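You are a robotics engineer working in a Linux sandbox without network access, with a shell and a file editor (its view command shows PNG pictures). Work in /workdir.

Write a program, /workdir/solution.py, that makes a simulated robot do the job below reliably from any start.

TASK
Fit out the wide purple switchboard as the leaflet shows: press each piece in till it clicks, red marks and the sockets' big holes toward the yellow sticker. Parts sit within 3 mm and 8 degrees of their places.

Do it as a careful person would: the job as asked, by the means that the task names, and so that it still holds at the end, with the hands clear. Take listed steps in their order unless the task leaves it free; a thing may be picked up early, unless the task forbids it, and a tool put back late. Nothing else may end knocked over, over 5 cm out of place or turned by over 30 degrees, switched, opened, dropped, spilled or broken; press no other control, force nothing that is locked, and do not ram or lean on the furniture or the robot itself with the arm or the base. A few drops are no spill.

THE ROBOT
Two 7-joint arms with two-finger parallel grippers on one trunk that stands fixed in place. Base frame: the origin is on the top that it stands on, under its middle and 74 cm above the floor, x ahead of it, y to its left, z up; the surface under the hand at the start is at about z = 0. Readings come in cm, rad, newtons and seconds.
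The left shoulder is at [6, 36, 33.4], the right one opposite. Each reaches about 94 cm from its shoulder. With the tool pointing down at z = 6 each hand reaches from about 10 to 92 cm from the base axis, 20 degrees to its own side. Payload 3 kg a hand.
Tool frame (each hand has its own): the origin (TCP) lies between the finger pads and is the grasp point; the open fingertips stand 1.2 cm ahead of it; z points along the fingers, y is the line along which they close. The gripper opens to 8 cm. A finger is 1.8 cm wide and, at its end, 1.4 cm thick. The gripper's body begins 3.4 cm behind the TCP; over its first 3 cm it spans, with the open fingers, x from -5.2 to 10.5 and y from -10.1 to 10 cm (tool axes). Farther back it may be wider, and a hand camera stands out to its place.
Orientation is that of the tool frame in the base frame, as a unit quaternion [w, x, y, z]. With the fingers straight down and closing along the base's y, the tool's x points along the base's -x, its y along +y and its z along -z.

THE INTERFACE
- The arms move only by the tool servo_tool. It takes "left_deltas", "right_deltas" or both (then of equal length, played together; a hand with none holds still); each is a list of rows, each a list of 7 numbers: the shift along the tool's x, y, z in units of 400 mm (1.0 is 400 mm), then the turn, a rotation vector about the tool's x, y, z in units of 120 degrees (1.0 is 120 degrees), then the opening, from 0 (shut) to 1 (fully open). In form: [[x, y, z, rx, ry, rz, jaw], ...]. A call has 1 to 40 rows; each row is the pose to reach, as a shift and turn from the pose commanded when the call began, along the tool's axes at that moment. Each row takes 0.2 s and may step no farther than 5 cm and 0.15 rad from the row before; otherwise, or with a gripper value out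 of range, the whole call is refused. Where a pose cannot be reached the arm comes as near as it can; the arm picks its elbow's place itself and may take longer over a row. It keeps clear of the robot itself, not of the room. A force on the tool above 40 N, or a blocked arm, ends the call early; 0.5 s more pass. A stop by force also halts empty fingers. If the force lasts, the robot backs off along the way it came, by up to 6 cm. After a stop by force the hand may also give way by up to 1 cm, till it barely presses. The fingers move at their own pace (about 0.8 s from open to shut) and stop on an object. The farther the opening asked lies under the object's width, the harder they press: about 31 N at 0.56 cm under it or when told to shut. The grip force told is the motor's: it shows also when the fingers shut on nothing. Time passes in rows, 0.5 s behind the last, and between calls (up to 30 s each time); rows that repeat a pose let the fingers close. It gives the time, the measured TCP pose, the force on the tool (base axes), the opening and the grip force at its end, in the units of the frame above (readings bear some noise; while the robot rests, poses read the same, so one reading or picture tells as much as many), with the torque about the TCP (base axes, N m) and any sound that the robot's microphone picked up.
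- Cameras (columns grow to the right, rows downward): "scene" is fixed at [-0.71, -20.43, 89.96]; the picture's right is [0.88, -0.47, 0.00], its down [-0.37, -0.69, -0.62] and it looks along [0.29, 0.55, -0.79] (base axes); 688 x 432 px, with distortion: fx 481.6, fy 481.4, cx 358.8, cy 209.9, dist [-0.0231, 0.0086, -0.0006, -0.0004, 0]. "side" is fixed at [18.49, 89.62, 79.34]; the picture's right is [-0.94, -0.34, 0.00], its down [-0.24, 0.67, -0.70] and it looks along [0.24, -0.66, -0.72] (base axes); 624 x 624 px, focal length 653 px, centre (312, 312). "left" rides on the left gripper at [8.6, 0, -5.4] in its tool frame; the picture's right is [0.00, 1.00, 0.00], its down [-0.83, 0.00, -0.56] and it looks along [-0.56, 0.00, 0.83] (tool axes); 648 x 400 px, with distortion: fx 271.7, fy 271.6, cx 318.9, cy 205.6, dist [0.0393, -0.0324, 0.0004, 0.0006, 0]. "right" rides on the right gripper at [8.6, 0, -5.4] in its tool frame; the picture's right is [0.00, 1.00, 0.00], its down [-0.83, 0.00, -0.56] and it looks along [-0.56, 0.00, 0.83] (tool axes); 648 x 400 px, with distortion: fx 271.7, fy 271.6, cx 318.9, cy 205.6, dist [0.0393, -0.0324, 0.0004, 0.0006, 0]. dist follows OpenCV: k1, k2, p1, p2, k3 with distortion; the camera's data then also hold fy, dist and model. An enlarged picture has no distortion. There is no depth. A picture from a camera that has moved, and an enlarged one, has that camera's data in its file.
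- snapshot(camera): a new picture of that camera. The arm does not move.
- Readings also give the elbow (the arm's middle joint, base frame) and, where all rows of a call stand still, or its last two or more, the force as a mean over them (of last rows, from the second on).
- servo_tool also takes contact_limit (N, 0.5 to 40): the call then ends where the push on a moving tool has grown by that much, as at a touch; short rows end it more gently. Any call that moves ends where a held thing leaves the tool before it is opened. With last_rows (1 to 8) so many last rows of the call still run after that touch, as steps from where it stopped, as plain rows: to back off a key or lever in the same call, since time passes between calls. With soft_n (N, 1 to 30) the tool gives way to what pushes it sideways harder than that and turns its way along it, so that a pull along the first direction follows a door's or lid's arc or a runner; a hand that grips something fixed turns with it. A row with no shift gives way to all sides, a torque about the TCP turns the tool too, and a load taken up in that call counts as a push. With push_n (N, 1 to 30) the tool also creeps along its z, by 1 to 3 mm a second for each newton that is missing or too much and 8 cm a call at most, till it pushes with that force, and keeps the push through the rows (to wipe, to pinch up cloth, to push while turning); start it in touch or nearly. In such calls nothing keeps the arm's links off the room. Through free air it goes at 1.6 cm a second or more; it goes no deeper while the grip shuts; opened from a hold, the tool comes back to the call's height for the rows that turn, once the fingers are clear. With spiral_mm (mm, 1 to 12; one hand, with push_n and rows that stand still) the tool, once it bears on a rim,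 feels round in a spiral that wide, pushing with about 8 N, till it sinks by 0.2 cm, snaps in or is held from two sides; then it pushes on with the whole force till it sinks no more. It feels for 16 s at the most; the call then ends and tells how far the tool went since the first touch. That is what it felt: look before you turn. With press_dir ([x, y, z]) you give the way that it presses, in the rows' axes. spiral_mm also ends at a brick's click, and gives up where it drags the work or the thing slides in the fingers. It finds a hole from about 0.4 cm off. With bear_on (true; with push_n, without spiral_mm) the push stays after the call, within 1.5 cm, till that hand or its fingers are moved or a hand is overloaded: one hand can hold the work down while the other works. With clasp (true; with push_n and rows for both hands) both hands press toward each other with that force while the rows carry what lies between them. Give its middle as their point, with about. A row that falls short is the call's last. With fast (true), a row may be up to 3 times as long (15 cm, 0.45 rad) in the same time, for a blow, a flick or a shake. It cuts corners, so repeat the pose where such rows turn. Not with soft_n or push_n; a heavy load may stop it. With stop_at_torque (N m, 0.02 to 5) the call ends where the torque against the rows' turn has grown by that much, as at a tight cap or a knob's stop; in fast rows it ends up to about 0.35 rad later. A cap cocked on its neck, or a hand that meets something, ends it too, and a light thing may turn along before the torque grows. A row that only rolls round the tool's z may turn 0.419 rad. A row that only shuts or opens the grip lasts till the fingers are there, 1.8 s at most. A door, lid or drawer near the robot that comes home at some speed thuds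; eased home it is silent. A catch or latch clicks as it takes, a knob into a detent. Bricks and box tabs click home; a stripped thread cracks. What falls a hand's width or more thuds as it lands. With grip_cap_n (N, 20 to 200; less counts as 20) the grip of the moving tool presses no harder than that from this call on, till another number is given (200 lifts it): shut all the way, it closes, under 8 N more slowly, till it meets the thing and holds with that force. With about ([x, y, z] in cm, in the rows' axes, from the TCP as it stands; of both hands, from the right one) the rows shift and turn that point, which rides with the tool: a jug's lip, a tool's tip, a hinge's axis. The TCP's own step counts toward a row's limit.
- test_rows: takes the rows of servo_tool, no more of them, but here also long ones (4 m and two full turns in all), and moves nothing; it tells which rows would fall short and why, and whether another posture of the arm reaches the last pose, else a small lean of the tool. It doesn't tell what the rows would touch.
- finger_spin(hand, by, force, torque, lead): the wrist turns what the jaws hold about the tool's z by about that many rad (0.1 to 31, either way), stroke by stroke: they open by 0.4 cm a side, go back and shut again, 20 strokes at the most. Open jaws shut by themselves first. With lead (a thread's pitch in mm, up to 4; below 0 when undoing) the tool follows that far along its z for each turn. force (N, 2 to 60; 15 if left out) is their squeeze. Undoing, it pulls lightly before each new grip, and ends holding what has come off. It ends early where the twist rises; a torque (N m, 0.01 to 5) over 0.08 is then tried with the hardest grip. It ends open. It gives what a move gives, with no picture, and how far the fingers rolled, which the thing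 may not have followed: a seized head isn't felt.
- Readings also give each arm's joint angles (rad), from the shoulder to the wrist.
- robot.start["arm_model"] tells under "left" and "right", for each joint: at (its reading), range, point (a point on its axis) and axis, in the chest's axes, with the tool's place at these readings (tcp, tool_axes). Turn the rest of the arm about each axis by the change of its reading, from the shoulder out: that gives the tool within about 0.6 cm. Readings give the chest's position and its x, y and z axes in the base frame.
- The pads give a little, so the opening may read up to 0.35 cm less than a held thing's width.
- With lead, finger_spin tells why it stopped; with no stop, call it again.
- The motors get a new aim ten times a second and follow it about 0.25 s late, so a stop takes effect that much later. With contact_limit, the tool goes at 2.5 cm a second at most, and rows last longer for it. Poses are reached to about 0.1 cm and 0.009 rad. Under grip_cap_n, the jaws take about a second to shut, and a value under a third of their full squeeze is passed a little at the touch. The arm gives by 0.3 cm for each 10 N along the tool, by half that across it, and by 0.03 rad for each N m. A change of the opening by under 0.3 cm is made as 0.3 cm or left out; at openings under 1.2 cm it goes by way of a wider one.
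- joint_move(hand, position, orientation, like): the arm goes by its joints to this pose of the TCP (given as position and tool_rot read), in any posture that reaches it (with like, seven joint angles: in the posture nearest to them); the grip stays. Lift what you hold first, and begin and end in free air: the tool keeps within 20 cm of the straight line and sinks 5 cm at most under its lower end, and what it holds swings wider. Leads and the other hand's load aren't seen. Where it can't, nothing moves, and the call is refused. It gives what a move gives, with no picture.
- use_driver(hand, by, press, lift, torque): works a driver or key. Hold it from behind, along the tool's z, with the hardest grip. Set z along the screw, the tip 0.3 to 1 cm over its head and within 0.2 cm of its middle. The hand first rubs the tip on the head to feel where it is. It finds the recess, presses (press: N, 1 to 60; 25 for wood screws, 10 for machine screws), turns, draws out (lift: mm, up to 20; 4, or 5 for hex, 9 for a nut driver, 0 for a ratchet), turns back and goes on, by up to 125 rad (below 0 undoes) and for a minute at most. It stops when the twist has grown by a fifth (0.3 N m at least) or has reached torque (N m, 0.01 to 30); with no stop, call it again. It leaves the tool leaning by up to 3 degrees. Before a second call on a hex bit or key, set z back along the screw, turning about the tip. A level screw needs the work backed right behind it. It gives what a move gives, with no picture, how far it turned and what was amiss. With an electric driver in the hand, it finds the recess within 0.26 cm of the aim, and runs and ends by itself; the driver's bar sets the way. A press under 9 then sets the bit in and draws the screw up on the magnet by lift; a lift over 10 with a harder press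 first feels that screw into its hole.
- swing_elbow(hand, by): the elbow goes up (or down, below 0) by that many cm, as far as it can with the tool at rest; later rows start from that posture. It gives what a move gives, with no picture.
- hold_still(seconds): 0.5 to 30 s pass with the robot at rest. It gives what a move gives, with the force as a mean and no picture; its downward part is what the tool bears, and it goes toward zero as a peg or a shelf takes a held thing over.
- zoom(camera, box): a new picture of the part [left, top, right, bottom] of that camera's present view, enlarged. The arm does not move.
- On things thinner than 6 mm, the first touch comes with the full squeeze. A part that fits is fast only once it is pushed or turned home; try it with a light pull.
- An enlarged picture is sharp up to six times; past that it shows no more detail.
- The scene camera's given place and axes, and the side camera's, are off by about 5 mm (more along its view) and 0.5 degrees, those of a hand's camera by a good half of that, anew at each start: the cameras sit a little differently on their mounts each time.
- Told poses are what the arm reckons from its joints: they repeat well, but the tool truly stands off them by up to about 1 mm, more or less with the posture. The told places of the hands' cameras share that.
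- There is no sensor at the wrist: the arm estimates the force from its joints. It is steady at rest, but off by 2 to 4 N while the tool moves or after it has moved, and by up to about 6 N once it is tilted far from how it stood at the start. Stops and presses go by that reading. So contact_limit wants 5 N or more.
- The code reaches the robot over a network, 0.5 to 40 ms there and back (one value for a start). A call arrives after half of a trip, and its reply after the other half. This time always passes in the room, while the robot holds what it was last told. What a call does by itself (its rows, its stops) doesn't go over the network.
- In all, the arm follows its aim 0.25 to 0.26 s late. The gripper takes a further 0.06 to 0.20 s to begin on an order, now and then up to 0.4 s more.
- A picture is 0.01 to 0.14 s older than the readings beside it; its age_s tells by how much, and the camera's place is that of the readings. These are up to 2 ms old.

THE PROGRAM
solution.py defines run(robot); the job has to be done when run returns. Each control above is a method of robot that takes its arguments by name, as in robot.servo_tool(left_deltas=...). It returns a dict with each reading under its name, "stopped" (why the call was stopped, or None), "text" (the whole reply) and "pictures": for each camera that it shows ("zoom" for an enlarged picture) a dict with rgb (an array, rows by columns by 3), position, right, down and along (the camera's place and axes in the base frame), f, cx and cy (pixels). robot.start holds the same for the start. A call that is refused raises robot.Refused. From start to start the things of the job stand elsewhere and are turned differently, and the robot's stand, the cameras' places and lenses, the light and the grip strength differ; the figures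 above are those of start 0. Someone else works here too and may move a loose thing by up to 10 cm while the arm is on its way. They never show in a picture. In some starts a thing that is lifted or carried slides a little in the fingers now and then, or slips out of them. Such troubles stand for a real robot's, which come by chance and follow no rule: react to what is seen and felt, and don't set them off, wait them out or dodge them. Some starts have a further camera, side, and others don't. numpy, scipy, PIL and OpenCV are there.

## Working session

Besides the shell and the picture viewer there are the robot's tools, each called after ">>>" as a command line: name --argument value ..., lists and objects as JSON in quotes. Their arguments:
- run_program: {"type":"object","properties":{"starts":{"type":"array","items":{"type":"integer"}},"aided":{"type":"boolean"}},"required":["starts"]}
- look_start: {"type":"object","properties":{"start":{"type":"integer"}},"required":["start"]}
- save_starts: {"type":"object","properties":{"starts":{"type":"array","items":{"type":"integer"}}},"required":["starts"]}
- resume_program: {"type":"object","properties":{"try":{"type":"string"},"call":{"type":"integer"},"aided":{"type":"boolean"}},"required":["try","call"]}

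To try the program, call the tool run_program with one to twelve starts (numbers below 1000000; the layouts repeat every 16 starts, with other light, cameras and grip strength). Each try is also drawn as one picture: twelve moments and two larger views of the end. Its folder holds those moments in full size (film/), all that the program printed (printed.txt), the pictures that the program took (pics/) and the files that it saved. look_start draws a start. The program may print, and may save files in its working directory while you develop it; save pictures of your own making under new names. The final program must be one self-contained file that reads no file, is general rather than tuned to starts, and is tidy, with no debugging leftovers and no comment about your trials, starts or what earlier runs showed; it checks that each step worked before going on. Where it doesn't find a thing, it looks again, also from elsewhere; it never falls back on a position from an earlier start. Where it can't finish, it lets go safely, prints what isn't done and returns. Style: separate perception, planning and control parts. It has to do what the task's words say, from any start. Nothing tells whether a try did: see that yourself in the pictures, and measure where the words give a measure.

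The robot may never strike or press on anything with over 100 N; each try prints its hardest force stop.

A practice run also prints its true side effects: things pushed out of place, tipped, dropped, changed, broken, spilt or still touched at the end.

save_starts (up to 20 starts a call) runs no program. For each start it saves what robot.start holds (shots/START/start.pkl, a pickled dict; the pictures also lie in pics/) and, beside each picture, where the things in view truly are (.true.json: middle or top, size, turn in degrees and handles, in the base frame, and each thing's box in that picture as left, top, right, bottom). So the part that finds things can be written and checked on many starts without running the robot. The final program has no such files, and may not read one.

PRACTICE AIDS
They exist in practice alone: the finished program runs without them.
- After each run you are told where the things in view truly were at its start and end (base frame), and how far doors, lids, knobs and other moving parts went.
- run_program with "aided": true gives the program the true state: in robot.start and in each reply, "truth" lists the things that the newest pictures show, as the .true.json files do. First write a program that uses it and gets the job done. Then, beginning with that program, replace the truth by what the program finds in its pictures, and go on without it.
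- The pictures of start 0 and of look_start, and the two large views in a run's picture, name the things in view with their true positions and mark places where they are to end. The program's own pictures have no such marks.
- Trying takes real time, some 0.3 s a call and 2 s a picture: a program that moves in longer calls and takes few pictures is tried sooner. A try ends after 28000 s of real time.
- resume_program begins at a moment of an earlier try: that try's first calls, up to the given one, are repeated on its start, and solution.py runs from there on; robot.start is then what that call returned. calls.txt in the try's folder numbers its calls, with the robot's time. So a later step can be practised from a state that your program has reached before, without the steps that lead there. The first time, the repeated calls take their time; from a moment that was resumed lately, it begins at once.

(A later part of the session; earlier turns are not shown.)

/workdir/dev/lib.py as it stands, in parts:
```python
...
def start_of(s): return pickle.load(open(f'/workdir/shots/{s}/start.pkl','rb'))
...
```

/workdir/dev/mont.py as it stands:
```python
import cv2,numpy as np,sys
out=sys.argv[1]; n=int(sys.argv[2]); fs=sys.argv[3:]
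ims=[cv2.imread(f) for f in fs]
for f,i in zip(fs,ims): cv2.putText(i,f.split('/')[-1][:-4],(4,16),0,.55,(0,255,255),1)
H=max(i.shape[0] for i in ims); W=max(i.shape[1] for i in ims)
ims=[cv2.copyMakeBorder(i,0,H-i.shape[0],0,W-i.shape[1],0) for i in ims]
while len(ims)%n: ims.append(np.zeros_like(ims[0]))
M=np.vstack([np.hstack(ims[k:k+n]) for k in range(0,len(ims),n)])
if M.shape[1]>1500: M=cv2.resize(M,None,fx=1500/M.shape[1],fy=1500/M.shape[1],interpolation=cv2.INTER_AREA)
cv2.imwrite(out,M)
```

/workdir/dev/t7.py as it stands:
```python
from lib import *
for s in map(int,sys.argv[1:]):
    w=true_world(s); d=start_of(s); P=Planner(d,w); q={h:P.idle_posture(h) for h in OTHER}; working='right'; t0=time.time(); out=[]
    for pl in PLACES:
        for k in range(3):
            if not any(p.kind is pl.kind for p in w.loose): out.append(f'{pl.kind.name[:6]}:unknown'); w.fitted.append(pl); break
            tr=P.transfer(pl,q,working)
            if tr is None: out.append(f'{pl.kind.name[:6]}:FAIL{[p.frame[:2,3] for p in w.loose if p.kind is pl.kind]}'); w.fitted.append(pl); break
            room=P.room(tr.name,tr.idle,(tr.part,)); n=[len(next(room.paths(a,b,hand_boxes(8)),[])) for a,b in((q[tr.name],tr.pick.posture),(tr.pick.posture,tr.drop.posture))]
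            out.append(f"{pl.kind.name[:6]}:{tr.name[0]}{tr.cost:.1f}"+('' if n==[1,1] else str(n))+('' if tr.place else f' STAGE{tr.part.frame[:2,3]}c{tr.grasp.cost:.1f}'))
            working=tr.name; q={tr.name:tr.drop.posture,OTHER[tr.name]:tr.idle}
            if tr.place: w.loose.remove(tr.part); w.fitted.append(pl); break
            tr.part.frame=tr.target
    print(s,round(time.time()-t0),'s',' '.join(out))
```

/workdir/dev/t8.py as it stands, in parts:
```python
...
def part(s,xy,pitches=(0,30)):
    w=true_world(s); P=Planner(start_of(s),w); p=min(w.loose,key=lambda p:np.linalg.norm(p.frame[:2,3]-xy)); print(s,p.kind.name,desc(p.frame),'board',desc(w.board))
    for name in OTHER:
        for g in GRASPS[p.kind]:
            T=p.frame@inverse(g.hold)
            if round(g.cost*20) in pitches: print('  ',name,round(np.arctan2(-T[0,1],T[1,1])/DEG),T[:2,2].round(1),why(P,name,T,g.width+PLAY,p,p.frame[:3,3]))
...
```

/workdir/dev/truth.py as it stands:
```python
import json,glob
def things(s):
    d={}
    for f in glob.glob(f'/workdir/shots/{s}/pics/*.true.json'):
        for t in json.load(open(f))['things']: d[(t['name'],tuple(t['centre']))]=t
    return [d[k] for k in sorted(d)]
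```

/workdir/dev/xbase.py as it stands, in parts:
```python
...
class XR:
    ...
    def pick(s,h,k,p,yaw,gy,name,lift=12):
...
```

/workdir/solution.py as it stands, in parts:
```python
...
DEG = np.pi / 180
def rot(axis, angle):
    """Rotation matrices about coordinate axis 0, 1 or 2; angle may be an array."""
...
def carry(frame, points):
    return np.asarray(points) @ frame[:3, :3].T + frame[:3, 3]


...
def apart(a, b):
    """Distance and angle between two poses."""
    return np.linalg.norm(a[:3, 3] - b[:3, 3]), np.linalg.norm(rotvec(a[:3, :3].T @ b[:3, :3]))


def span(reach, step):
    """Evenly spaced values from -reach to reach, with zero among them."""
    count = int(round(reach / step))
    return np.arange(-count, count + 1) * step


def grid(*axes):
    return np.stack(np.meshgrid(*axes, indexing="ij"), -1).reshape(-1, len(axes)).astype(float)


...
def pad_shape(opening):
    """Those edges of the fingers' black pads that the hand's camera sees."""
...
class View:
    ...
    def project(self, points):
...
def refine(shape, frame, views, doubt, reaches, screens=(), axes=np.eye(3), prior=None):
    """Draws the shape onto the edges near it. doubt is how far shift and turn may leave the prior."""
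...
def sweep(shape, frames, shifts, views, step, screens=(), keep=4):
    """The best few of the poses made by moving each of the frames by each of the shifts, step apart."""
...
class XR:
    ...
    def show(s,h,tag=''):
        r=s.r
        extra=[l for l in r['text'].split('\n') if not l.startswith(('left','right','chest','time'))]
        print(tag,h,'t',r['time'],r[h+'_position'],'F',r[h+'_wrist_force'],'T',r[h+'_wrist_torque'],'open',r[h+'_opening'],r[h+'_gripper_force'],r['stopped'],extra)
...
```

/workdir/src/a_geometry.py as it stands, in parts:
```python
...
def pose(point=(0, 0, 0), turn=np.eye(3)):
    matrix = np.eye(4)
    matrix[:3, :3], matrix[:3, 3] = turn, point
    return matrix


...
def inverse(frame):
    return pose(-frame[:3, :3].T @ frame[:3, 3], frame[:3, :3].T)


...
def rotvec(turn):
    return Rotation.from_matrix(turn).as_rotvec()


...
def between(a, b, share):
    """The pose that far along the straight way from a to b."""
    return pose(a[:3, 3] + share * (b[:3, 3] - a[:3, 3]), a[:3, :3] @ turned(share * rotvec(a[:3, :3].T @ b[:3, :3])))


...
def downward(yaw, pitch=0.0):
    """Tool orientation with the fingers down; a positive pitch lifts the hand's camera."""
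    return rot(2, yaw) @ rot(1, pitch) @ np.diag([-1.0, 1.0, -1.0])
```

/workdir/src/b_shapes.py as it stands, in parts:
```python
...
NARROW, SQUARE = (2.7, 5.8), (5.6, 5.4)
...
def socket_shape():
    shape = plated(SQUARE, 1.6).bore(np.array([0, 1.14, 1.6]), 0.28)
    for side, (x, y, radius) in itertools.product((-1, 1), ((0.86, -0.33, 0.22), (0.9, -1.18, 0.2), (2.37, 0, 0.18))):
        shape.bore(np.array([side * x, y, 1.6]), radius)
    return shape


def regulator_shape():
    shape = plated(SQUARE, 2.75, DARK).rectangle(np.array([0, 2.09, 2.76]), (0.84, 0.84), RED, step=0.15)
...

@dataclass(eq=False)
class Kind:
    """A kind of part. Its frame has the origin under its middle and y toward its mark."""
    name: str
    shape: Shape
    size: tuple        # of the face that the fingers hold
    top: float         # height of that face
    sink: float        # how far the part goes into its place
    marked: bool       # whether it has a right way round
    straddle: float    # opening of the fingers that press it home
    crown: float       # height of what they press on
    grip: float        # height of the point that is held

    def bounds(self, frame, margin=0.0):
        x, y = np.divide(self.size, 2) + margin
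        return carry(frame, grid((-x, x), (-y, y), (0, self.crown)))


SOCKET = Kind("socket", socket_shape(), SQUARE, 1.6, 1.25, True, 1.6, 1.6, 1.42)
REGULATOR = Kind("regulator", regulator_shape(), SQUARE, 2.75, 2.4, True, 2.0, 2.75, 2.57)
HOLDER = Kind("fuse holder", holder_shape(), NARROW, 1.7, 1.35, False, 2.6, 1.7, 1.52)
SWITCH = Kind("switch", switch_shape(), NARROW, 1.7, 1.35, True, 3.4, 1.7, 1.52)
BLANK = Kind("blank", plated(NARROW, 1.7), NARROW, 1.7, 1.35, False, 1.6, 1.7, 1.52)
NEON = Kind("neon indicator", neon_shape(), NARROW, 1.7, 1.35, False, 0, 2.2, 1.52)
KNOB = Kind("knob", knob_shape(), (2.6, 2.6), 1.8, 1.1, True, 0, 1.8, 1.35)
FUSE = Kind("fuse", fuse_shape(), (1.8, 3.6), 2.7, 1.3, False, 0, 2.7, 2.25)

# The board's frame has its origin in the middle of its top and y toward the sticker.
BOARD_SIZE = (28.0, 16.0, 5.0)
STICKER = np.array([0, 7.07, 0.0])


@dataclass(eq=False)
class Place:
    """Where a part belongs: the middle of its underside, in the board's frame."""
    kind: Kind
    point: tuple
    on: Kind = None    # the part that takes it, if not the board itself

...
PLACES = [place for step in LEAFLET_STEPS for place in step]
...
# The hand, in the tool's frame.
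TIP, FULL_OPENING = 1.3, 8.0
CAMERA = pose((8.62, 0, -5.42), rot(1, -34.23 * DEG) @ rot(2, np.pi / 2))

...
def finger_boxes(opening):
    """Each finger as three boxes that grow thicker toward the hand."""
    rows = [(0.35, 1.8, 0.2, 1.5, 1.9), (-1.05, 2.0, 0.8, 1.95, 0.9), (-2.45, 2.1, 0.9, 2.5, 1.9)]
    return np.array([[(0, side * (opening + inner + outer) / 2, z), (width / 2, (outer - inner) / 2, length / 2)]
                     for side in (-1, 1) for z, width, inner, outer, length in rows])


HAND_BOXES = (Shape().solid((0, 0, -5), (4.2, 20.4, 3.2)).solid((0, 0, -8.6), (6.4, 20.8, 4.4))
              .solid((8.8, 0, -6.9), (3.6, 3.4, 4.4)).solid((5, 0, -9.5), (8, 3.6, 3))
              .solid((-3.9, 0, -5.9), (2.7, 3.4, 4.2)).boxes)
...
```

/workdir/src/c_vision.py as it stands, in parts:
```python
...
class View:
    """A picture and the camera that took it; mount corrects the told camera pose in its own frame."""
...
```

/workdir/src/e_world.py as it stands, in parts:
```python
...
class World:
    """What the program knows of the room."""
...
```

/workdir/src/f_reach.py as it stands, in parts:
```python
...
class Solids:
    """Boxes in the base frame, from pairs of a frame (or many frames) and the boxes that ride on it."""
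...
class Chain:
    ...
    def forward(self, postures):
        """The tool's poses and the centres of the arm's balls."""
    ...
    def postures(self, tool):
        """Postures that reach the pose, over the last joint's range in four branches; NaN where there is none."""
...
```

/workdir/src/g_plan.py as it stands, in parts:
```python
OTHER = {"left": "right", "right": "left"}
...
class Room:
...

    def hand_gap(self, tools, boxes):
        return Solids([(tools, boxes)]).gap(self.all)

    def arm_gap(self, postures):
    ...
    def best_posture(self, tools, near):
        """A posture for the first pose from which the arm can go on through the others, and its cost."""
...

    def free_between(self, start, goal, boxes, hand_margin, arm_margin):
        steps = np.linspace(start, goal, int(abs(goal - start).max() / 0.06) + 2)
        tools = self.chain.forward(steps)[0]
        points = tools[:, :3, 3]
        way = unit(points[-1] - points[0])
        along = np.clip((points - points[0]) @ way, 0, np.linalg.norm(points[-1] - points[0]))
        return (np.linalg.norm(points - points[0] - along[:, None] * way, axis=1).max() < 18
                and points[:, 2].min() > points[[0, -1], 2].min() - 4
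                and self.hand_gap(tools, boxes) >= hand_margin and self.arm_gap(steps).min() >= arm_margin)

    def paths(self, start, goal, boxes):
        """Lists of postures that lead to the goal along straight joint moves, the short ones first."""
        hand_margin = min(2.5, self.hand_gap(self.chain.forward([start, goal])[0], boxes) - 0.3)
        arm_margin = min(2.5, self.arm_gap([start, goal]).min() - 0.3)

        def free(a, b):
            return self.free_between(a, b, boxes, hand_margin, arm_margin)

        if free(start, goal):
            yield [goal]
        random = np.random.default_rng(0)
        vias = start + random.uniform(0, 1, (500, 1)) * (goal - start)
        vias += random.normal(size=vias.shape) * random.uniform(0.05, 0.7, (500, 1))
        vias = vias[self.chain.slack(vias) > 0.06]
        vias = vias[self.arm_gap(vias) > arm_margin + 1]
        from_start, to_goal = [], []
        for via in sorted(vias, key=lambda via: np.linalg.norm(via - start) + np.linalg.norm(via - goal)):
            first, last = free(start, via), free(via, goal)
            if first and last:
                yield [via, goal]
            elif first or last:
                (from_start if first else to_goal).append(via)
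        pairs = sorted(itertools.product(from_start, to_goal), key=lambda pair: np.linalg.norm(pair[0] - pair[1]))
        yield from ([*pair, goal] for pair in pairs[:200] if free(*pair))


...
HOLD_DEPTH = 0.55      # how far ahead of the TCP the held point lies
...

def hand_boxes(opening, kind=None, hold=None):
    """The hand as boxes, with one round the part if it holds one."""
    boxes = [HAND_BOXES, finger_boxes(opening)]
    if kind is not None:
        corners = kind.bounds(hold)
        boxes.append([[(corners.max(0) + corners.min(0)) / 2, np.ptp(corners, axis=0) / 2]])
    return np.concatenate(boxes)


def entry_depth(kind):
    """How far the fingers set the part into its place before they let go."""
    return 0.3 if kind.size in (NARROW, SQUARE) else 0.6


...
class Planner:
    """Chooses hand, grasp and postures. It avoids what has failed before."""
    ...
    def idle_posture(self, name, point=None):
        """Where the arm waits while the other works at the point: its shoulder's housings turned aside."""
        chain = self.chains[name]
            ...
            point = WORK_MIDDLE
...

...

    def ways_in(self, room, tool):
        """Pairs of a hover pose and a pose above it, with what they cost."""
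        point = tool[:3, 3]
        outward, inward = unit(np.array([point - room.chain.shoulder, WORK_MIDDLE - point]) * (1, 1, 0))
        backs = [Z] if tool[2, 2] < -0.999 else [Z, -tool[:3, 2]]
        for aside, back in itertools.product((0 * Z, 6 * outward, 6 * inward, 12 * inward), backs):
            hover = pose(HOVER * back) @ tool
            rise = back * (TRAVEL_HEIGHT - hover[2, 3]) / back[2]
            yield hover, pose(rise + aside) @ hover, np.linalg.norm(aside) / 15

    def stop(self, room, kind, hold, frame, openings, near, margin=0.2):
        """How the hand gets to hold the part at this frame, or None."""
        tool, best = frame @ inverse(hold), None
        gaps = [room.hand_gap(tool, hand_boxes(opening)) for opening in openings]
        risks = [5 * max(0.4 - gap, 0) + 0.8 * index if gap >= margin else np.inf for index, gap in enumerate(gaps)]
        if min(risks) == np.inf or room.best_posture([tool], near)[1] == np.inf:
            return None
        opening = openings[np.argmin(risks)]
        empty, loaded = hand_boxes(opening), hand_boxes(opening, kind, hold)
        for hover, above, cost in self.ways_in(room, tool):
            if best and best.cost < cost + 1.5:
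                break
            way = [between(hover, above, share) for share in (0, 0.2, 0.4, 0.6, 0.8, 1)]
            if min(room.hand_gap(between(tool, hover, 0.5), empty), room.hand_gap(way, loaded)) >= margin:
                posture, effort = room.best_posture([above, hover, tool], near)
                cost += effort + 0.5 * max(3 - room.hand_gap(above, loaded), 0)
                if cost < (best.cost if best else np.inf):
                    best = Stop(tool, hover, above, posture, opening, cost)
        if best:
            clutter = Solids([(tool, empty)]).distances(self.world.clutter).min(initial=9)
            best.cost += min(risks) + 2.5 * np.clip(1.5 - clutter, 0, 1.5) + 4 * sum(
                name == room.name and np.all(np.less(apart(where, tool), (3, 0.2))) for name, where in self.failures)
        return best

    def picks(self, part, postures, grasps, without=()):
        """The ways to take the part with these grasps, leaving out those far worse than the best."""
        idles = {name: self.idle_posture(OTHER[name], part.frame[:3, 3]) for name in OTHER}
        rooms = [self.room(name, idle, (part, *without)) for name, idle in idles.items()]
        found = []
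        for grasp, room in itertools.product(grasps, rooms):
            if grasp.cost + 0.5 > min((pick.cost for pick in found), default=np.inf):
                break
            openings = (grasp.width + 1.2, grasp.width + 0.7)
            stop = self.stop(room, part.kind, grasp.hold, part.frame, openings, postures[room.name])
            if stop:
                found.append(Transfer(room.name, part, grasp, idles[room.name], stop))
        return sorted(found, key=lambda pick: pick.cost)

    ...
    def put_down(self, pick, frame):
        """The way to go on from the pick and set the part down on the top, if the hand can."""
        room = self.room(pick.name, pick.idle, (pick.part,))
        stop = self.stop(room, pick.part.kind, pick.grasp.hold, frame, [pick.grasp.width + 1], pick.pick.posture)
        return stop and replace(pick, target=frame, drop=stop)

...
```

View /tmp/m.png

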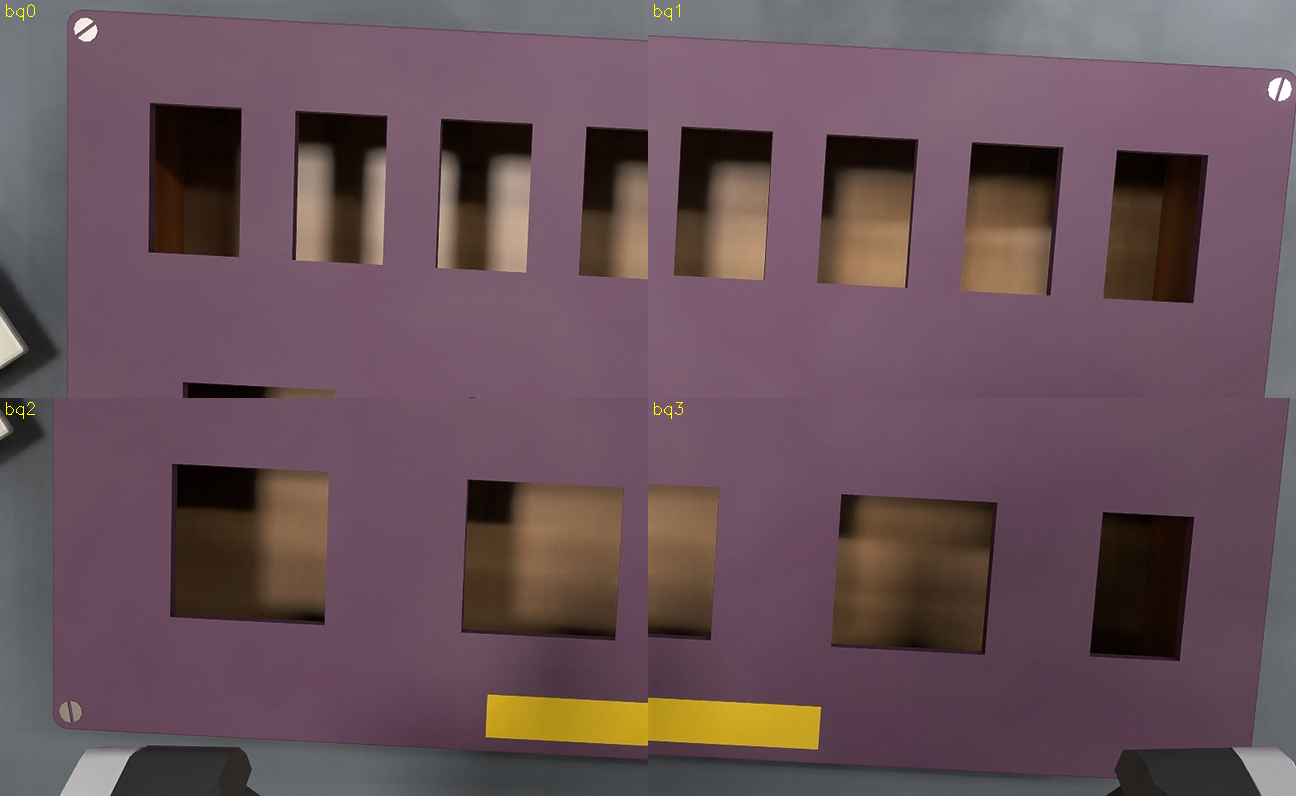

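```bash
cd /workdir; python3 - <<'E'
p='src/g_plan.py'; s=open(p).read()
s=s.replace('''    def hand_gap(self, tools, boxes):
        return Solids([(tools, boxes)]).gap(self.all)
''','''    def hand_gap(self, tools, bulk):
        return Solids([(np.asarray(tools) @ offset, boxes) for offset, boxes in bulk]).gap(self.all)
''')
s=s.replace("def free_between(self, start, goal, boxes,","def free_between(self, start, goal, bulk,").replace("and self.hand_gap(tools, boxes) >=","and self.hand_gap(tools, bulk) >=")
s=s.replace("def paths(self, start, goal, boxes):","def paths(self, start, goal, bulk):").replace("self.chain.forward([start, goal])[0], boxes)","self.chain.forward([start, goal])[0], bulk)").replace("self.free_between(a, b, boxes,","self.free_between(a, b, bulk,")
a=s.index('@dataclass(eq=False)\nclass Grasp'); b=s.index('def entry_depth')
s=s[:a]+'''@dataclass(eq=False)
class Grasp:
    hold: np.ndarray    # the part's pose in the tool's frame as the fingers come in
    held: np.ndarray    # and once they have squared it
    width: float
    span: float         # the room that it takes between the fingers as they come in
    fits: bool          # whether the part can be set into its place with it
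    cost: float


def grasps_of(kind):
    """All grasps across the part, the plain ones first. Leaning and skewed ones are for cramped spots."""
    def hold(yaw, pitch, roll):
        return inverse(pose(Z * kind.grip, downward(yaw * DEG, pitch * DEG) @ rot(0, roll * DEG)) @ pose(-Z * HOLD_DEPTH))

    grasps = []
    yaws, skews = (range(0, 360, 30), (0,)) if kind is KNOB else (range(0, 360, 90), (0, -15, 15, -30, 30))
    for yaw, pitch, roll, skew in itertools.product(yaws, range(-45, 46, 15), (0, -8, 8), skews):
        lengthwise = yaw % 180 == 0
        width = kind.size[lengthwise]
        room = (width + 1.8 * np.sin(abs(skew) * DEG)) / np.cos(skew * DEG)
        fits = pitch == roll == skew == 0 and (lengthwise or kind.size != NARROW)
        if room < FULL_OPENING - 1.2:
            cost = abs(pitch) / 20 + 3 * bool(roll) + abs(skew) / 4
            grasps.append(Grasp(hold(yaw + skew, pitch, roll), hold(yaw, pitch, 0), width, room, fits, cost))
    return sorted(grasps, key=lambda grasp: grasp.cost)


GRASPS = {place.kind: grasps_of(place.kind) for place in PLACES}


def bulk_of(opening, kind=None, hold=None):
    """The hand and what it holds, as pairs of a pose in the tool's frame and the boxes that ride on it."""
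    hand = [(np.eye(4), np.concatenate([HAND_BOXES, finger_boxes(opening)]))]
    return hand + [(hold, kind.shape.boxes)] if kind else hand


'''+s[b:]
s=s.replace('hand_boxes(','bulk_of(')
s=s.replace("openings = (grasp.width + 1.2, grasp.width + 0.7)","openings = (grasp.span + 1.2, grasp.span + 0.7)")
s=s.replace("Solids([(tool, empty)]).distances","Solids([(tool, empty[0][1])]).distances")
s=s.replace("pick.part.kind, pick.grasp.hold, frame,","pick.part.kind, pick.grasp.held, frame,")
s=s.replace('''    def ways_in(self, room, tool):''','''    def viewpoint(self, point, postures):
        """The hand that best looks straight down from the point, its posture, and that of the other arm."""
        found = []
        for name, yaw in itertools.product(OTHER, np.arange(4) * np.pi / 2):
            idle = self.idle_posture(OTHER[name], point)
            room, turn = self.room(name, idle), downward(yaw, CAMERA_SLANT)
            tool = pose(point - turn @ CAMERA[:3, 3], turn)
            posture, cost = room.best_posture([tool], postures[name])
            if cost < np.inf and room.hand_gap(tool, bulk_of(FULL_OPENING)) > 2.5:
                found.append((cost + 2 * abs(np.sin(yaw)), name, posture, idle))
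        return min(found, key=lambda entry: entry[0])[1:] if found else None

    def ways_in(self, room, tool):''')
open(p,'w').write(s)
p='src/b_shapes.py'; s=open(p).read()
s=s.replace('''TIP, FULL_OPENING = 1.3, 8.0
CAMERA = pose((8.62, 0, -5.42), rot(1, -34.23 * DEG) @ rot(2, np.pi / 2))''','''TIP, FULL_OPENING, CAMERA_SLANT = 1.3, 8.0, 34.23 * DEG
CAMERA = pose((8.62, 0, -5.42), rot(1, -CAMERA_SLANT) @ rot(2, np.pi / 2))''')
s=s.replace("    return shape\n\n# The leaflet leans","    return shape\n\n\n# The leaflet leans")
open(p,'w').write(s)
E
cd dev; sed -i 's/hand_boxes/bulk_of/g' t7.py; export OMP_NUM_THREADS=1; python3 t7.py 13 & python3 t7.py 14; wait
cat > t11.py <<'E'
from lib import *
for s in range(16):
    d=start_of(s); P=Planner(d,World()); q={h:P.idle_posture(h) for h in OTHER}
    print(s,[np.round(d[h+'_position']) for h in OTHER],[np.round(P.chains[h].shoulder,1) for h in OTHER], [ (np.round(d[h+'_tool_rot'],2)) for h in OTHER])
    if s<2:
      for pt in [(32,-6,52),(32,42,52),(20,16,45),(46,-24,45),(46,52,45),(14,-14,40),(18,54,40)]:
        r=P.viewpoint(np.array(pt,float),q)
        if r: T=P.chains[r[0]].forward(r[1])[0][0]; print('   ',pt,r[0],r[1],T[:3,3],T[:3,2],[len(p) for p in itertools.islice(P.room(r[0],r[2]).paths(q[r[0]],r[1],bulk_of(8)),1)])
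        else: print('   ',pt,None)
    if s<1: print([P.chains[h].forward(q[h])[0][0] for h in OTHER],q)
E
python3 t11.py
```

```text
14 12 s socket:r1.8[2, 1] socket:l1.1[2, 1] regula:l0.8 fuse h:l1.7 switch:r2.0[2, 1] switch:r2.3 switch:r2.9 STAGE[17.9 27.9]c0.0 switch:l2.9[2, 1] switch:r2.7[2, 1] STAGE[24.1 36.7]c0.8 switch:l2.6[2, 1] switch:l9.8[2, 2] STAGE[57.1 38. ]c8.2 switch:l3.0[1, 2] blank:l3.1[2, 1] neon i:r2.5[2, 1] knob:l1.1[2, 1] fuse:l2.0
13 16 s socket:l2.8[2, 1] socket:l6.1 STAGE[11.6 -0.6]c4.5 socket:l0.8 regula:l2.8 STAGE[ 50.3 -13.8]c1.5 regula:l0.7 fuse h:l3.0[2, 2] switch:r2.1[2, 1] switch:r2.1 switch:r2.7[2, 2] switch:r2.9[2, 1] switch:r3.7 STAGE[19.8 38. ]c0.8 switch:r2.8 blank:r5.5[1, 2] STAGE[12.2 25. ]c1.5 blank:r2.6 neon i:r2.9 knob:l0.7[2, 1] fuse:l2.1
0 [array([45., 50., 36.]), array([48.,  9., 26.])] [array([ 6. , 36. , 33.4]), array([  6. , -36. ,  33.4])] [array([0., 0., 1., 0.]), array([0., 0., 1., 0.])]
    (32, -6, 52) left [ 1.319  0.141 -0.585  1.671  0.472  1.807  0.725] [36.078 -6.    42.67 ] [-0.563 -0.    -0.827] [1]
    (32, 42, 52) left [-0.163 -0.391  0.023  2.201 -0.077  1.923 -0.149] [36.078 42.    42.67 ] [-0.563  0.    -0.827] [1]
    (20, 16, 45) right [ 1.503  0.175 -0.48   1.815  0.579  1.532  0.884] [24.078 16.    35.67 ] [-0.563  0.    -0.827] [1]
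    (46, -24, 45) left [ 1.094  0.33   0.054  1.665 -0.681  0.99  -1.66 ] [ 41.922 -24.     35.67 ] [ 0.563 -0.    -0.827] [2]
    (46, 52, 45) left [-1.451 -1.121  0.803  2.767  1.309  1.206  1.799] [41.922 52.    35.67 ] [ 0.563  0.    -0.827] [1]
    (14, -14, 40) None
    (18, 54, 40) None
[array([[-0.999,  0.   ,  0.042, 48.86 ],
       [-0.   ,  1.   ,  0.   , 36.022],
       [-0.042,  0.   , -0.999, 75.026],
       [ 0.   ,  0.   ,  0.   ,  1.   ]]), array([[ -0.999,  -0.   ,   0.042,  48.889],
       [  0.   ,   1.   ,  -0.   , -35.978],
       [ -0.042,   0.   ,  -0.999,  75.026],
       [  0.   ,   0.   ,   0.   ,   1.   ]])] {'left': array([ 0.873,  0.   , -0.873,  0.9  , -0.   ,  2.2  , -0.   ]), 'right': array([ 1.006,  0.   , -1.006,  0.9  ,  0.   ,  2.2  ,  0.   ])}
1 [array([46., 49., 32.]), array([54.,  1., 25.])] [array([ 6. , 36. , 33.4]), array([  6. , -36. ,  33.4])] [array([ 0., -0.,  1.,  0.]), array([0., 0., 1., 0.])]
    (32, -6, 52) left [ 1.314  0.141 -0.581  1.67   0.471  1.808  0.725] [36.078 -6.    42.67 ] [-0.563 -0.    -0.827] [1]
    (32, 42, 52) left [-0.162 -0.39   0.022  2.2   -0.078  1.923 -0.149] [36.078 42.    42.67 ] [-0.563  0.    -0.827] [1]
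    (20, 16, 45) right [ 1.501  0.176 -0.479  1.813  0.579  1.533  0.884] [24.078 16.    35.67 ] [-0.563  0.    -0.827] [1]
    (46, -24, 45) left [ 1.09   0.33   0.058  1.665 -0.682  0.991 -1.66 ] [ 41.922 -24.     35.67 ] [ 0.563  0.    -0.827] [2]
    (46, 52, 45) left [-1.452 -1.12   0.804  2.766  1.309  1.206  1.799] [41.922 52.    35.67 ] [ 0.563 -0.    -0.827] [1]
    (14, -14, 40) None
    (18, 54, 40) None
2 [array([19., 76., 34.]), array([57.,  6., 33.])] [array([ 6. , 36. , 33.4]), array([  6. , -36. ,  33.4])] [array([0., 0., 1., 0.]), array([ 0., -0.,  1.,  0.])]
3 [array([55., 35., 34.]), array([ 62., -11.,  36.])] [array([ 6. , 36. , 33.4]), array([  6. , -36. ,  33.4])] [array([0., 0., 1., 0.]), array([ 0., -0.,  1., -0.])]
4 [array([43., 36., 33.]), array([58., -7., 30.])] [array([ 6. , 36. , 33.4]), array([  6. , -36. ,  33.4])] [array([0., 0., 1., 0.]), array([0., 0., 1., 0.])]
5 [array([42., 52., 36.]), array([56.,  5., 30.])] [array([ 6. , 36. , 33.4]), array([  6. , -36. ,  33.4])] [array([0., 0., 1., 0.]), array([-0.,  0.,  1.,  0.])]
6 [array([34., 49., 28.]), array([55., 10., 34.])] [array([ 6. , 36. , 33.4]), array([  6. , -36. ,  33.4])] [array([0., 0., 1., 0.]), array([0., 0., 1., 0.])]
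7 [array([51., 40., 34.]), array([62., -4., 26.])] [array([ 6. , 36. , 33.4]), array([  6. , -36. ,  33.4])] [array([0., 0., 1., 0.]), array([0., 0., 1., 0.])]
8 [array([37., 52., 26.]), array([55.,  8., 34.])] [array([ 6. , 36. , 33.4]), array([  6. , -36. ,  33.4])] [array([0., 0., 1., 0.]), array([0., 0., 1., 0.])]
9 [array([53., 35., 32.]), array([ 58., -10.,  28.])] [array([ 6. , 36. , 33.4]), array([  6. , -36. ,  33.4])] [array([0., 0., 1., 0.]), array([0., 0., 1., 0.])]
10 [array([36., 49., 29.]), array([61.,  7., 34.])] [array([ 6. , 36. , 33.4]), array([  6. , -36. ,  33.4])] [array([0., 0., 1., 0.]), array([0., 0., 1., 0.])]
11 [array([56., 33., 34.]), array([ 62., -17.,  29.])] [array([ 6. , 36. , 33.4]), array([  6. , -36. ,  33.4])] [array([0., 0., 1., 0.]), array([0., 0., 1., 0.])]
12 [array([40., 56., 36.]), array([56.,  4., 27.])] [array([ 6. , 36. , 33.4]), array([  6. , -36. ,  33.4])] [array([-0.,  0.,  1.,  0.]), array([ 0., -0.,  1.,  0.])]
13 [array([52., 43., 27.]), array([60., -7., 28.])] [array([ 6. , 36. , 33.4]), array([  6. , -36. ,  33.4])] [array([ 0.,  0.,  1., -0.]), array([ 0., -0.,  1.,  0.])]
14 [array([49., 32., 32.]), array([48., -7., 26.])] [array([ 6. , 36. , 33.4]), array([  6. , -36. ,  33.4])] [array([-0.,  0.,  1.,  0.]), array([ 0., -0.,  1.,  0.])]
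15 [array([48., 49., 34.]), array([61., -1., 32.])] [array([ 6. , 36. , 33.4]), array([  6. , -36. ,  33.4])] [array([ 0., -0.,  1.,  0.]), array([-0.,  0.,  1.,  0.])]
```

```bash
cd /workdir/dev; cat > t12.py <<'E'
from lib import *
for s in range(16):
    d=start_of(s); o=[]
    for h in OTHER:
        q=d[h+'_tool_rot']; T=pose(d[h+'_position'],Rotation.from_quat([*q[1:],q[0]]).as_matrix()); p=d['pictures'][h]; v=View(p)
        M=inverse(T)@v.told; o.append(f"{M[:3,3]} {rotvec(CAMERA[:3,:3].T@M[:3,:3])/DEG} {v.size} f{p['f']:.0f} {p['cx']:.0f} {p['cy']:.0f}")
    print(s,*o)
print(d.keys()); print(d['text'][:1500])
E
python3 t12.py; grep -h "heard\|snap" ../runs/009*/printed.txt | head -5 | cut -c1-600
```

```text
0 [ 8.58  0.02 -5.48] [0.063 0.064 0.017] [648 400] f272 319 206 [ 8.62  0.05 -5.38] [ 0.043  0.075 -0.018] [648 400] f272 319 206
1 [ 8.599 -0.013 -5.457] [0.074 0.016 0.048] [648 400] f272 319 206 [ 8.64  0.04 -5.44] [ 0.074  0.017 -0.016] [648 400] f272 319 206
2 [ 8.61  0.04 -5.46] [-0.077  0.078  0.073] [648 400] f272 319 206 [ 8.64   0.047 -5.38 ] [-0.074  0.024  0.094] [648 400] f272 319 206
3 [ 8.58  0.02 -5.48] [-0.019 -0.012  0.018] [648 400] f272 319 206 [ 8.63   0.056 -5.39 ] [-0.061 -0.021  0.043] [648 400] f272 319 206
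4 [ 8.63  0.02 -5.46] [ 0.058 -0.031  0.001] [648 400] f272 319 206 [ 8.58  0.04 -5.4 ] [ 0.063 -0.013 -0.029] [648 400] f272 319 206
5 [ 8.62 -0.02 -5.46] [-0.011  0.018 -0.069] [648 400] f272 319 206 [ 8.591 -0.02  -5.353] [-0.077  0.011 -0.009] [648 400] f272 319 206
6 [ 8.6   0.01 -5.48] [-0.048  0.039 -0.054] [648 400] f272 319 206 [ 8.67  0.06 -5.37] [-0.073  0.048 -0.022] [648 400] f272 319 206
7 [ 8.68  0.02 -5.47] [ 0.009 -0.046  0.017] [648 400] f272 319 206 [ 8.66 -0.04 -5.39] [-0.027 -0.044  0.012] [648 400] f272 319 206
8 [ 8.61   0.003 -5.44 ] [-0.04   0.067  0.063] [648 400] f272 319 206 [ 8.66   0.001 -5.4  ] [-0.081 -0.024  0.062] [648 400] f272 319 206
9 [ 8.6  -0.01 -5.45] [ 0.063  0.002 -0.005] [648 400] f272 319 206 [ 8.58  0.05 -5.4 ] [0.092 0.001 0.05 ] [648 400] f272 319 206
10 [ 8.64 -0.07 -5.47] [ 0.009  0.036 -0.047] [648 400] f272 319 206 [ 8.57  -0.027 -5.4  ] [ 0.038  0.003 -0.088] [648 400] f272 319 206
11 [ 8.63 -0.01 -5.44] [0.079 0.036 0.016] [648 400] f272 319 206 [ 8.61 -0.04 -5.4 ] [ 0.063  0.06  -0.019] [648 400] f272 319 206
12 [ 8.621 -0.037 -5.443] [-0.101  0.037 -0.015] [648 400] f272 319 206 [ 8.6   -0.013 -5.38 ] [-0.069 -0.006  0.06 ] [648 400] f272 319 206
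13 [ 8.59  -0.001 -5.48 ] [0.035 0.044 0.017] [648 400] f272 319 206 [ 8.59   0.047 -5.4  ] [-0.007  0.046  0.094] [648 400] f272 319 206
14 [ 8.651  0.01  -5.453] [ 0.114  0.029 -0.063] [648 400] f272 319 206 [ 8.67  -0.033 -5.39 ] [ 0.125 -0.028 -0.053] [648 400] f272 319 206
15 [ 8.62   0.007 -5.48 ] [-0.003 -0.04  -0.033] [648 400] f272 319 206 [ 8.641  0.04  -5.383] [-0.039  0.045 -0.068] [648 400] f272 319 206
dict_keys(['stopped', 'text', 'time', 'left_position', 'left_tool_rot', 'left_wrist_force', 'left_wrist_torque', 'left_opening', 'left_gripper_force', 'left_joint angles', 'left_elbow', 'right_position', 'right_tool_rot', 'right_wrist_force', 'right_wrist_torque', 'right_opening', 'right_gripper_force', 'right_joint angles', 'right_elbow', 'chest position', 'chest axes', 'pictures', 'arm_model'])
time: 0.0
left_position: [47.6, 49.08, 34.31]
left_tool_rot: [0.0, -0.001, 1.0, 0.0]
left_wrist_force: [0.0, 0.0, 0.0]
left_wrist_torque: [0.0, 0.0, 0.0]
left_opening: 8.01
left_gripper_force: 0.1
left_joint angles: [-0.291, -0.346, -0.012, 2.409, -0.003, 1.079, -0.3]
left_elbow: [3.19, 35.19, 65.89]
right_position: [61.41, -0.76, 31.51]
right_tool_rot: [-0.001, 0.0, 1.0, 0.0]
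right_wrist_force: [0.0, 0.0, 0.0]
right_wrist_torque: [0.0, 0.0, 0.0]
right_opening: 8.01
right_gripper_force: 0.1
right_joint angles: [0.503, 0.347, 0.073, 1.644, -0.026, 1.154, 0.581]
right_elbow: [21.91, -26.58, 60.3]
chest position: [-0.01, -0.01, 33.4]
chest axes: [[1.0, 0.0, 0.0], [0.0, 1.0, 0.0], [0.0, 0.0, 1.0]]
```

```bash
cd /workdir; cat > src/h_hand.py <<'E'


# ======================================================================================================
# Control: one arm with its gripper and camera
# ======================================================================================================

SHIFT_UNIT, TURN_UNIT, MOST_ROWS = 40.0, 120 * DEG, 40
GENTLE = 12    # N; the push at which a move near the work stops


class Setback(Exception):
    """A step did not go as planned."""


class Hand:
    def __init__(self, robot, name):
        self.robot, self.name = robot, name
        self.camera = View(robot.start["pictures"][name])
        self.mount = np.eye(4)
        self.read(robot.start)
        self.jaw = min(self.opening, FULL_OPENING)

    def read(self, reply):
        w, x, y, z = reply[self.name + "_tool_rot"]
        self.tool = pose(reply[self.name + "_position"], Rotation.from_quat([x, y, z, w]).as_matrix())
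        self.posture = np.array(reply[self.name + "_joint angles"])
        self.opening = reply[self.name + "_opening"]
        self.force = np.array(reply[self.name + "_wrist_force"])
        self.heard = str(reply.get("heard") or "")

    def play(self, poses, **options):
        """Takes the tool through the poses, one a row. Tells whether it got to the end without a stop."""
        for first in range(0, len(poses), MOST_ROWS):
            steps = inverse(self.tool) @ np.array(poses[first:first + MOST_ROWS])
            rows = np.c_[steps[:, :3, 3] / SHIFT_UNIT, rotvec(steps[:, :3, :3]) / TURN_UNIT,
                         np.full(len(steps), self.jaw / FULL_OPENING)]
            reply = self.robot.servo_tool(**{self.name + "_deltas": rows.tolist()}, **options)
            self.read(reply)
            if reply["stopped"]:
                return False
        return True

    def way(self, *targets, step=3.0):
        """Rows along straight lines from the tool through the targets."""
        poses = [self.tool]
        for target in targets:
            distance, angle = apart(poses[-1], target)
            shares = np.linspace(0, 1, int(max(distance / step, angle / 0.12)) + 2)[1:]
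            poses += [between(poses[-1], target, share) for share in shares]
        return poses[1:]

    def move(self, *targets, **options):
        """Goes through the targets, which should be clear of everything."""
        if not self.play(self.way(*targets) + [targets[-1]], **options):
            raise Setback(f"the {self.name} hand met something on its way")
        distance, angle = apart(self.tool, targets[-1])
        if distance > 0.5 or angle > 3 * DEG:
            raise Setback(f"the {self.name} hand fell short by {distance:.1f} cm")

    def feel_toward(self, *targets, limit, step):
        """Creeps through the targets till something pushes back. Tells whether it did."""
        return not self.play(self.way(*targets, step=step), contact_limit=limit)

    def set_opening(self, opening):
        self.jaw = min(opening, FULL_OPENING)
        self.play([self.tool])

    def jump(self, posture, tool):
        x, y, z, w = Rotation.from_matrix(tool[:3, :3]).as_quat().tolist()
        reply = self.robot.joint_move(hand=self.name, position=tool[:3, 3].tolist(), orientation=[w, x, y, z],
                                      like=posture.tolist())
        self.read(reply)
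        if reply["stopped"]:
            raise Setback(f"the {self.name} arm was stopped: {reply['stopped']}")

    def pixels(self, points):
        """Where the points lie in the whole picture of the hand's camera."""
        return self.camera.project(carry(self.camera.frame @ inverse(self.tool @ CAMERA @ self.mount), points))

    def zoom(self, box):
        picture = self.robot.zoom(camera=self.name, box=[int(round(edge)) for edge in box])["pictures"]["zoom"]
        view = View(picture, self.mount)
        self.tool = view.told @ inverse(CAMERA)
        return view

    def look(self, points):
        """A picture enlarged round the points."""
        size = self.camera.size
        pixels = np.clip(self.pixels(points), 0, size)
        half = size / 2 * np.clip((np.ptp(pixels, axis=0) + 12) / size, 1 / 6, 1).max()
        middle = np.clip((pixels.min(0) + pixels.max(0)) / 2, half, size - half)
        return self.zoom(np.r_[middle - half, middle + half])

    def look_all_over(self):
        half = self.camera.size / 2
        return [self.zoom(np.r_[corner * (half - 8), half + corner * (half - 8) + 8]) for corner in grid((0, 1), (0, 1))]

    def fingers(self):
        return self.tool, finger_boxes(self.opening)

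    def calibrate(self):
        """Finds how the camera sits on its mount from where it sees the open fingers."""
        view = self.look(carry(self.tool, grid((-1, 1), (-5.4, 5.4), (-0.7, 1.2))))
        self.mount = camera_mount(view, self.opening, self.mount)
E
cat > src/d_find.py <<'E'


# ======================================================================================================
# Perception: finding the things
# ======================================================================================================

def camera_mount(view, opening, mount):
    """The mount that puts the fingers' pads where the view shows them, or the given one if they do not show."""
    tool, pads = view.told @ inverse(CAMERA), pad_shape(opening)
    shifts = grid(span(0.8, 0.1), span(0.8, 0.1), [0]) @ view.told[:3, :3].T
    fits = [refine(pads, frame, [view], [0.3] * 3 + [0.004] * 3, (0.25, 0.15, 0.08, 0.04, 0.04), prior=tool)
            for frame in sweep(pads, [tool], shifts, [view], 0.1, keep=3)]
    fit = max(fits, key=lambda fit: fit.support)
    return inverse(view.told) @ tool @ inverse(fit.frame) @ view.frame if fit.support > 0.5 else mount
E
cat > dev/x_survey.py <<'E'

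import pickle,time
np.set_printoptions(precision=3,suppress=True,linewidth=170)
def run(robot):
    hands={n:Hand(robot,n) for n in OTHER}; P=Planner(robot.start,World()); log={}
    def keep(name,v,h):
        cv2.imwrite(name+'.png',v.rgb[...,::-1].astype(np.uint8)); log[name]=dict(told=v.told,focal=v.focal,middle=v.middle,mount=h.mount,tool=h.tool,opening=h.opening,hand=h.name); pickle.dump(log,open('log.pkl','wb'))
    def travel(name,goal):
        h=hands[name]
        if abs(h.posture-goal).max()<.05: return
        room=P.room(name,hands[OTHER[name]].posture)
        for path in itertools.islice(room.paths(h.posture,goal,bulk_of(8)),4):
            try:
                for q in path:
                    t0=time.time(); h.jump(q,room.chain.forward(q)[0][0]); print('jump',name,len(path),h.posture-q,round(time.time()-t0,1))
                return
            except robot.Refused as e: print('refused',e)
        print('NO PATH',name)
    for h in hands.values():
        x,y,z=h.tool[:3,3]
        h.move(pose((x,y,z+3),h.tool[:3,:3]),pose((min(x,48),y,max(z+3,42)),h.tool[:3,:3]))
        t0=time.time(); h.calibrate(); print('mount',h.name,h.mount[:3,3],rotvec(h.mount[:3,:3])/DEG,time.time()-t0)
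    for k,pt in enumerate([(32,-6,52),(32,42,52)]):
        name,q,idle=P.viewpoint(np.array(pt,float),{n:h.posture for n,h in hands.items()})
        travel(OTHER[name],idle); travel(name,q); h=hands[name]
        t0=time.time()
        for i,v in enumerate(h.look_all_over()): keep(f'v{k}_{i}',v,h)
        print('view',name,h.tool[:3,3],time.time()-t0)
    import builtins
    L=[t for t in robot.start.get('truth',[])]
    T=pose((30,20,40),downward(0,-0.15)); room=P.room(name,idle); q,c=room.best_posture([pose((32,18,42),downward(0,-0.1))],h.posture)
    travel(name,q); keep('leaf',h.zoom((130,60,520,400)),h)
E
cat src/*.py dev/x_survey.py > solution.py
```

```text
(no output)
```

>>> run_program --starts '[0,2]'

```text
start 0: the program ran to its end; ended at 17 s after 18 calls; force stops 0; side effects: none; picture: runs/011_start0/film.png
truly, at the start (base frame, cm): wide purple switchboard middle [37.7, 25.7, 2.5], turned -93.0 degrees; clip-in switch middle [21.5, 39.4, 1.1], turned 59.0 degrees; clip-in switch middle [47.3, 49.3, 1.1], turned -97.0 degrees; clip-in switch middle [23.5, 32.2, 1.1], turned 116.0 degrees; clip-in switch middle [15.0, 25.2, 1.1], turned -74.0 degrees; clip-in switch middle [34.8, 48.4, 1.1], turned -159.0 degrees; clip-in blank middle [59.0, 53.4, 0.9], turned -113.0 degrees; neon indicator middle [21.4, 17.1, 1.1], turned 142.0 degrees; clip-in socket middle [25.5, 2.1, 0.8], turned 50.0 degrees; clip-in socket middle [36.7, 4.8, 0.8], turned 32.0 degrees; fan regulator middle [10.4, 9.7, 2.0], turned 147.0 degrees; fuse holder middle [45.2, -4.4, 0.9], turned 110.0 degrees; regulator knob middle [21.8, 25.5, 0.9], turned -139.0 degrees; blue fuse middle [23.3, 11.0, 1.4], turned -75.0 degrees; switchboard leaflet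 middle [61.9, 24.5, 13.3], turned -90.0 degrees; yellow lamp dome middle [44.0, -15.0, 2.9], turned -90.0 degrees
truly, at the end (base frame, cm): wide purple switchboard middle [37.7, 25.7, 2.5], turned -93.0 degrees; clip-in switch middle [21.5, 39.4, 1.1], turned 59.0 degrees; clip-in switch middle [47.3, 49.3, 1.1], turned -97.0 degrees; clip-in switch middle [23.5, 32.2, 1.1], turned 116.0 degrees; clip-in switch middle [15.0, 25.2, 1.1], turned -74.0 degrees; clip-in switch middle [34.8, 48.4, 1.1], turned -159.0 degrees; clip-in blank middle [59.0, 53.4, 0.9], turned -113.0 degrees; neon indicator middle [21.4, 17.1, 1.1], turned 142.0 degrees; clip-in socket middle [25.5, 2.1, 0.8], turned 50.0 degrees; clip-in socket middle [36.7, 4.8, 0.8], turned 32.0 degrees; fan regulator middle [10.4, 9.7, 2.0], turned 147.0 degrees; fuse holder middle [45.2, -4.4, 0.9], turned 110.0 degrees; regulator knob middle [21.8, 25.5, 0.9], turned -139.0 degrees; blue fuse middle [23.3, 11.0, 1.4], turned -75.0 degrees
mount left [-0.307 -0.227  0.149] [ 0.003 -0.108 -0.087] 0.5921823978424072
mount right [0.122 0.134 0.254] [-0.033 -0.002 -0.1  ] 0.6089143753051758
jump left 1 [-0.182  0.002  0.182 -0.003  0.     0.001  0.   ] 1.8
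jump right 1 [-0.008 -0.001  0.008 -0.001 -0.001  0.001 -0.002] 1.5
view right [36.019 -5.952 42.606] 1.9707672595977783
jump right 1 [-0.491  0.003  0.486 -0.006  0.005  0.004  0.   ] 2.1
jump left 1 [ 0.015 -0.003 -0.013  0.003 -0.005 -0.003  0.004] 1.5
view left [36.055 42.05  42.706] 1.7615394592285156
jump left 1 [ 0.003  0.001 -0.002 -0.    -0.001  0.005  0.001] 0.8

start 2: the program ran to its end; ended at 18 s after 18 calls; force stops 0; side effects: none; picture: runs/011_start2/film.png
truly, at the start (base frame, cm): wide purple switchboard middle [36.5, 34.5, 2.5], turned -90.0 degrees; clip-in switch middle [44.0, 54.4, 1.1], turned 28.0 degrees; clip-in switch middle [21.5, 52.8, 1.1], turned -78.0 degrees; clip-in switch middle [17.2, 59.2, 1.1], turned -71.0 degrees; clip-in switch middle [47.8, 39.9, 1.1], turned 7.0 degrees; clip-in switch middle [35.7, 59.9, 1.1], turned 131.0 degrees; clip-in blank middle [47.5, 62.4, 0.9], turned 97.0 degrees; neon indicator middle [17.4, 9.3, 1.1], turned -173.0 degrees; clip-in socket middle [22.1, 35.4, 0.8], turned -174.0 degrees; clip-in socket middle [33.3, 11.8, 0.8], turned -154.0 degrees; fan regulator middle [44.3, 12.4, 2.0], turned 123.0 degrees; fuse holder middle [14.0, 21.3, 0.9], turned 159.0 degrees; regulator knob middle [20.8, 28.3, 0.9], turned 120.0 degrees; blue fuse middle [24.6, 47.5, 1.4], turned 1.0 degrees; yellow lamp dome middle [44.0, -5.0, 2.9], turned -90.0 degrees; switchboard leaflet middle [62.2, 34.0, 13.3], turned -90.0 degrees
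truly, at the end (base frame, cm): wide purple switchboard middle [36.5, 34.5, 2.5], turned -90.0 degrees; clip-in switch middle [44.0, 54.4, 1.1], turned 28.0 degrees; clip-in switch middle [21.5, 52.8, 1.1], turned -78.0 degrees; clip-in switch middle [17.2, 59.2, 1.1], turned -71.0 degrees; clip-in switch middle [47.8, 39.9, 1.1], turned 7.0 degrees; clip-in switch middle [35.7, 59.9, 1.1], turned 131.0 degrees; clip-in blank middle [47.5, 62.4, 0.9], turned 97.0 degrees; neon indicator middle [17.4, 9.3, 1.1], turned -173.0 degrees; clip-in socket middle [22.1, 35.4, 0.8], turned -174.0 degrees; clip-in socket middle [33.3, 11.8, 0.8], turned -154.0 degrees; fan regulator middle [44.3, 12.4, 2.0], turned 123.0 degrees; fuse holder middle [14.0, 21.3, 0.9], turned 159.0 degrees; regulator knob middle [20.8, 28.3, 0.9], turned 120.0 degrees; blue fuse middle [24.6, 47.5, 1.4], turned 1.0 degrees
mount left [ 0.089 -0.313 -0.104] [-0.018  0.039 -0.018] 0.7036893367767334
mount right [-0.126 -0.358  0.351] [-0.013 -0.032 -0.003] 0.7746555805206299
jump left 1 [-0.251 -0.007  0.256  0.008 -0.002 -0.004  0.003] 2.2
jump right 1 [ 0.021  0.    -0.019  0.002 -0.001 -0.007  0.002] 1.4
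view right [36.113 -5.923 42.664] 2.143421173095703
jump right 1 [-0.521  0.     0.521  0.001 -0.002  0.001 -0.003] 1.8
jump left 1 [ 0.01  -0.003 -0.008  0.001 -0.004 -0.001  0.002] 1.4
view left [36.11  42.081 42.73 ] 1.798705816268921
jump left 1 [ 0.     0.002  0.001 -0.002 -0.007  0.003  0.007] 0.7
```

```bash
cd /workdir; python3 dev/mont.py /tmp/m.png 2 runs/011_start0/v0_0.png runs/011_start0/v0_2.png runs/011_start0/v0_1.png runs/011_start0/v0_3.png runs/011_start0/v1_0.png runs/011_start0/v1_2.png runs/011_start0/v1_1.png runs/011_start0/v1_3.png
```

```text
(no output)
```

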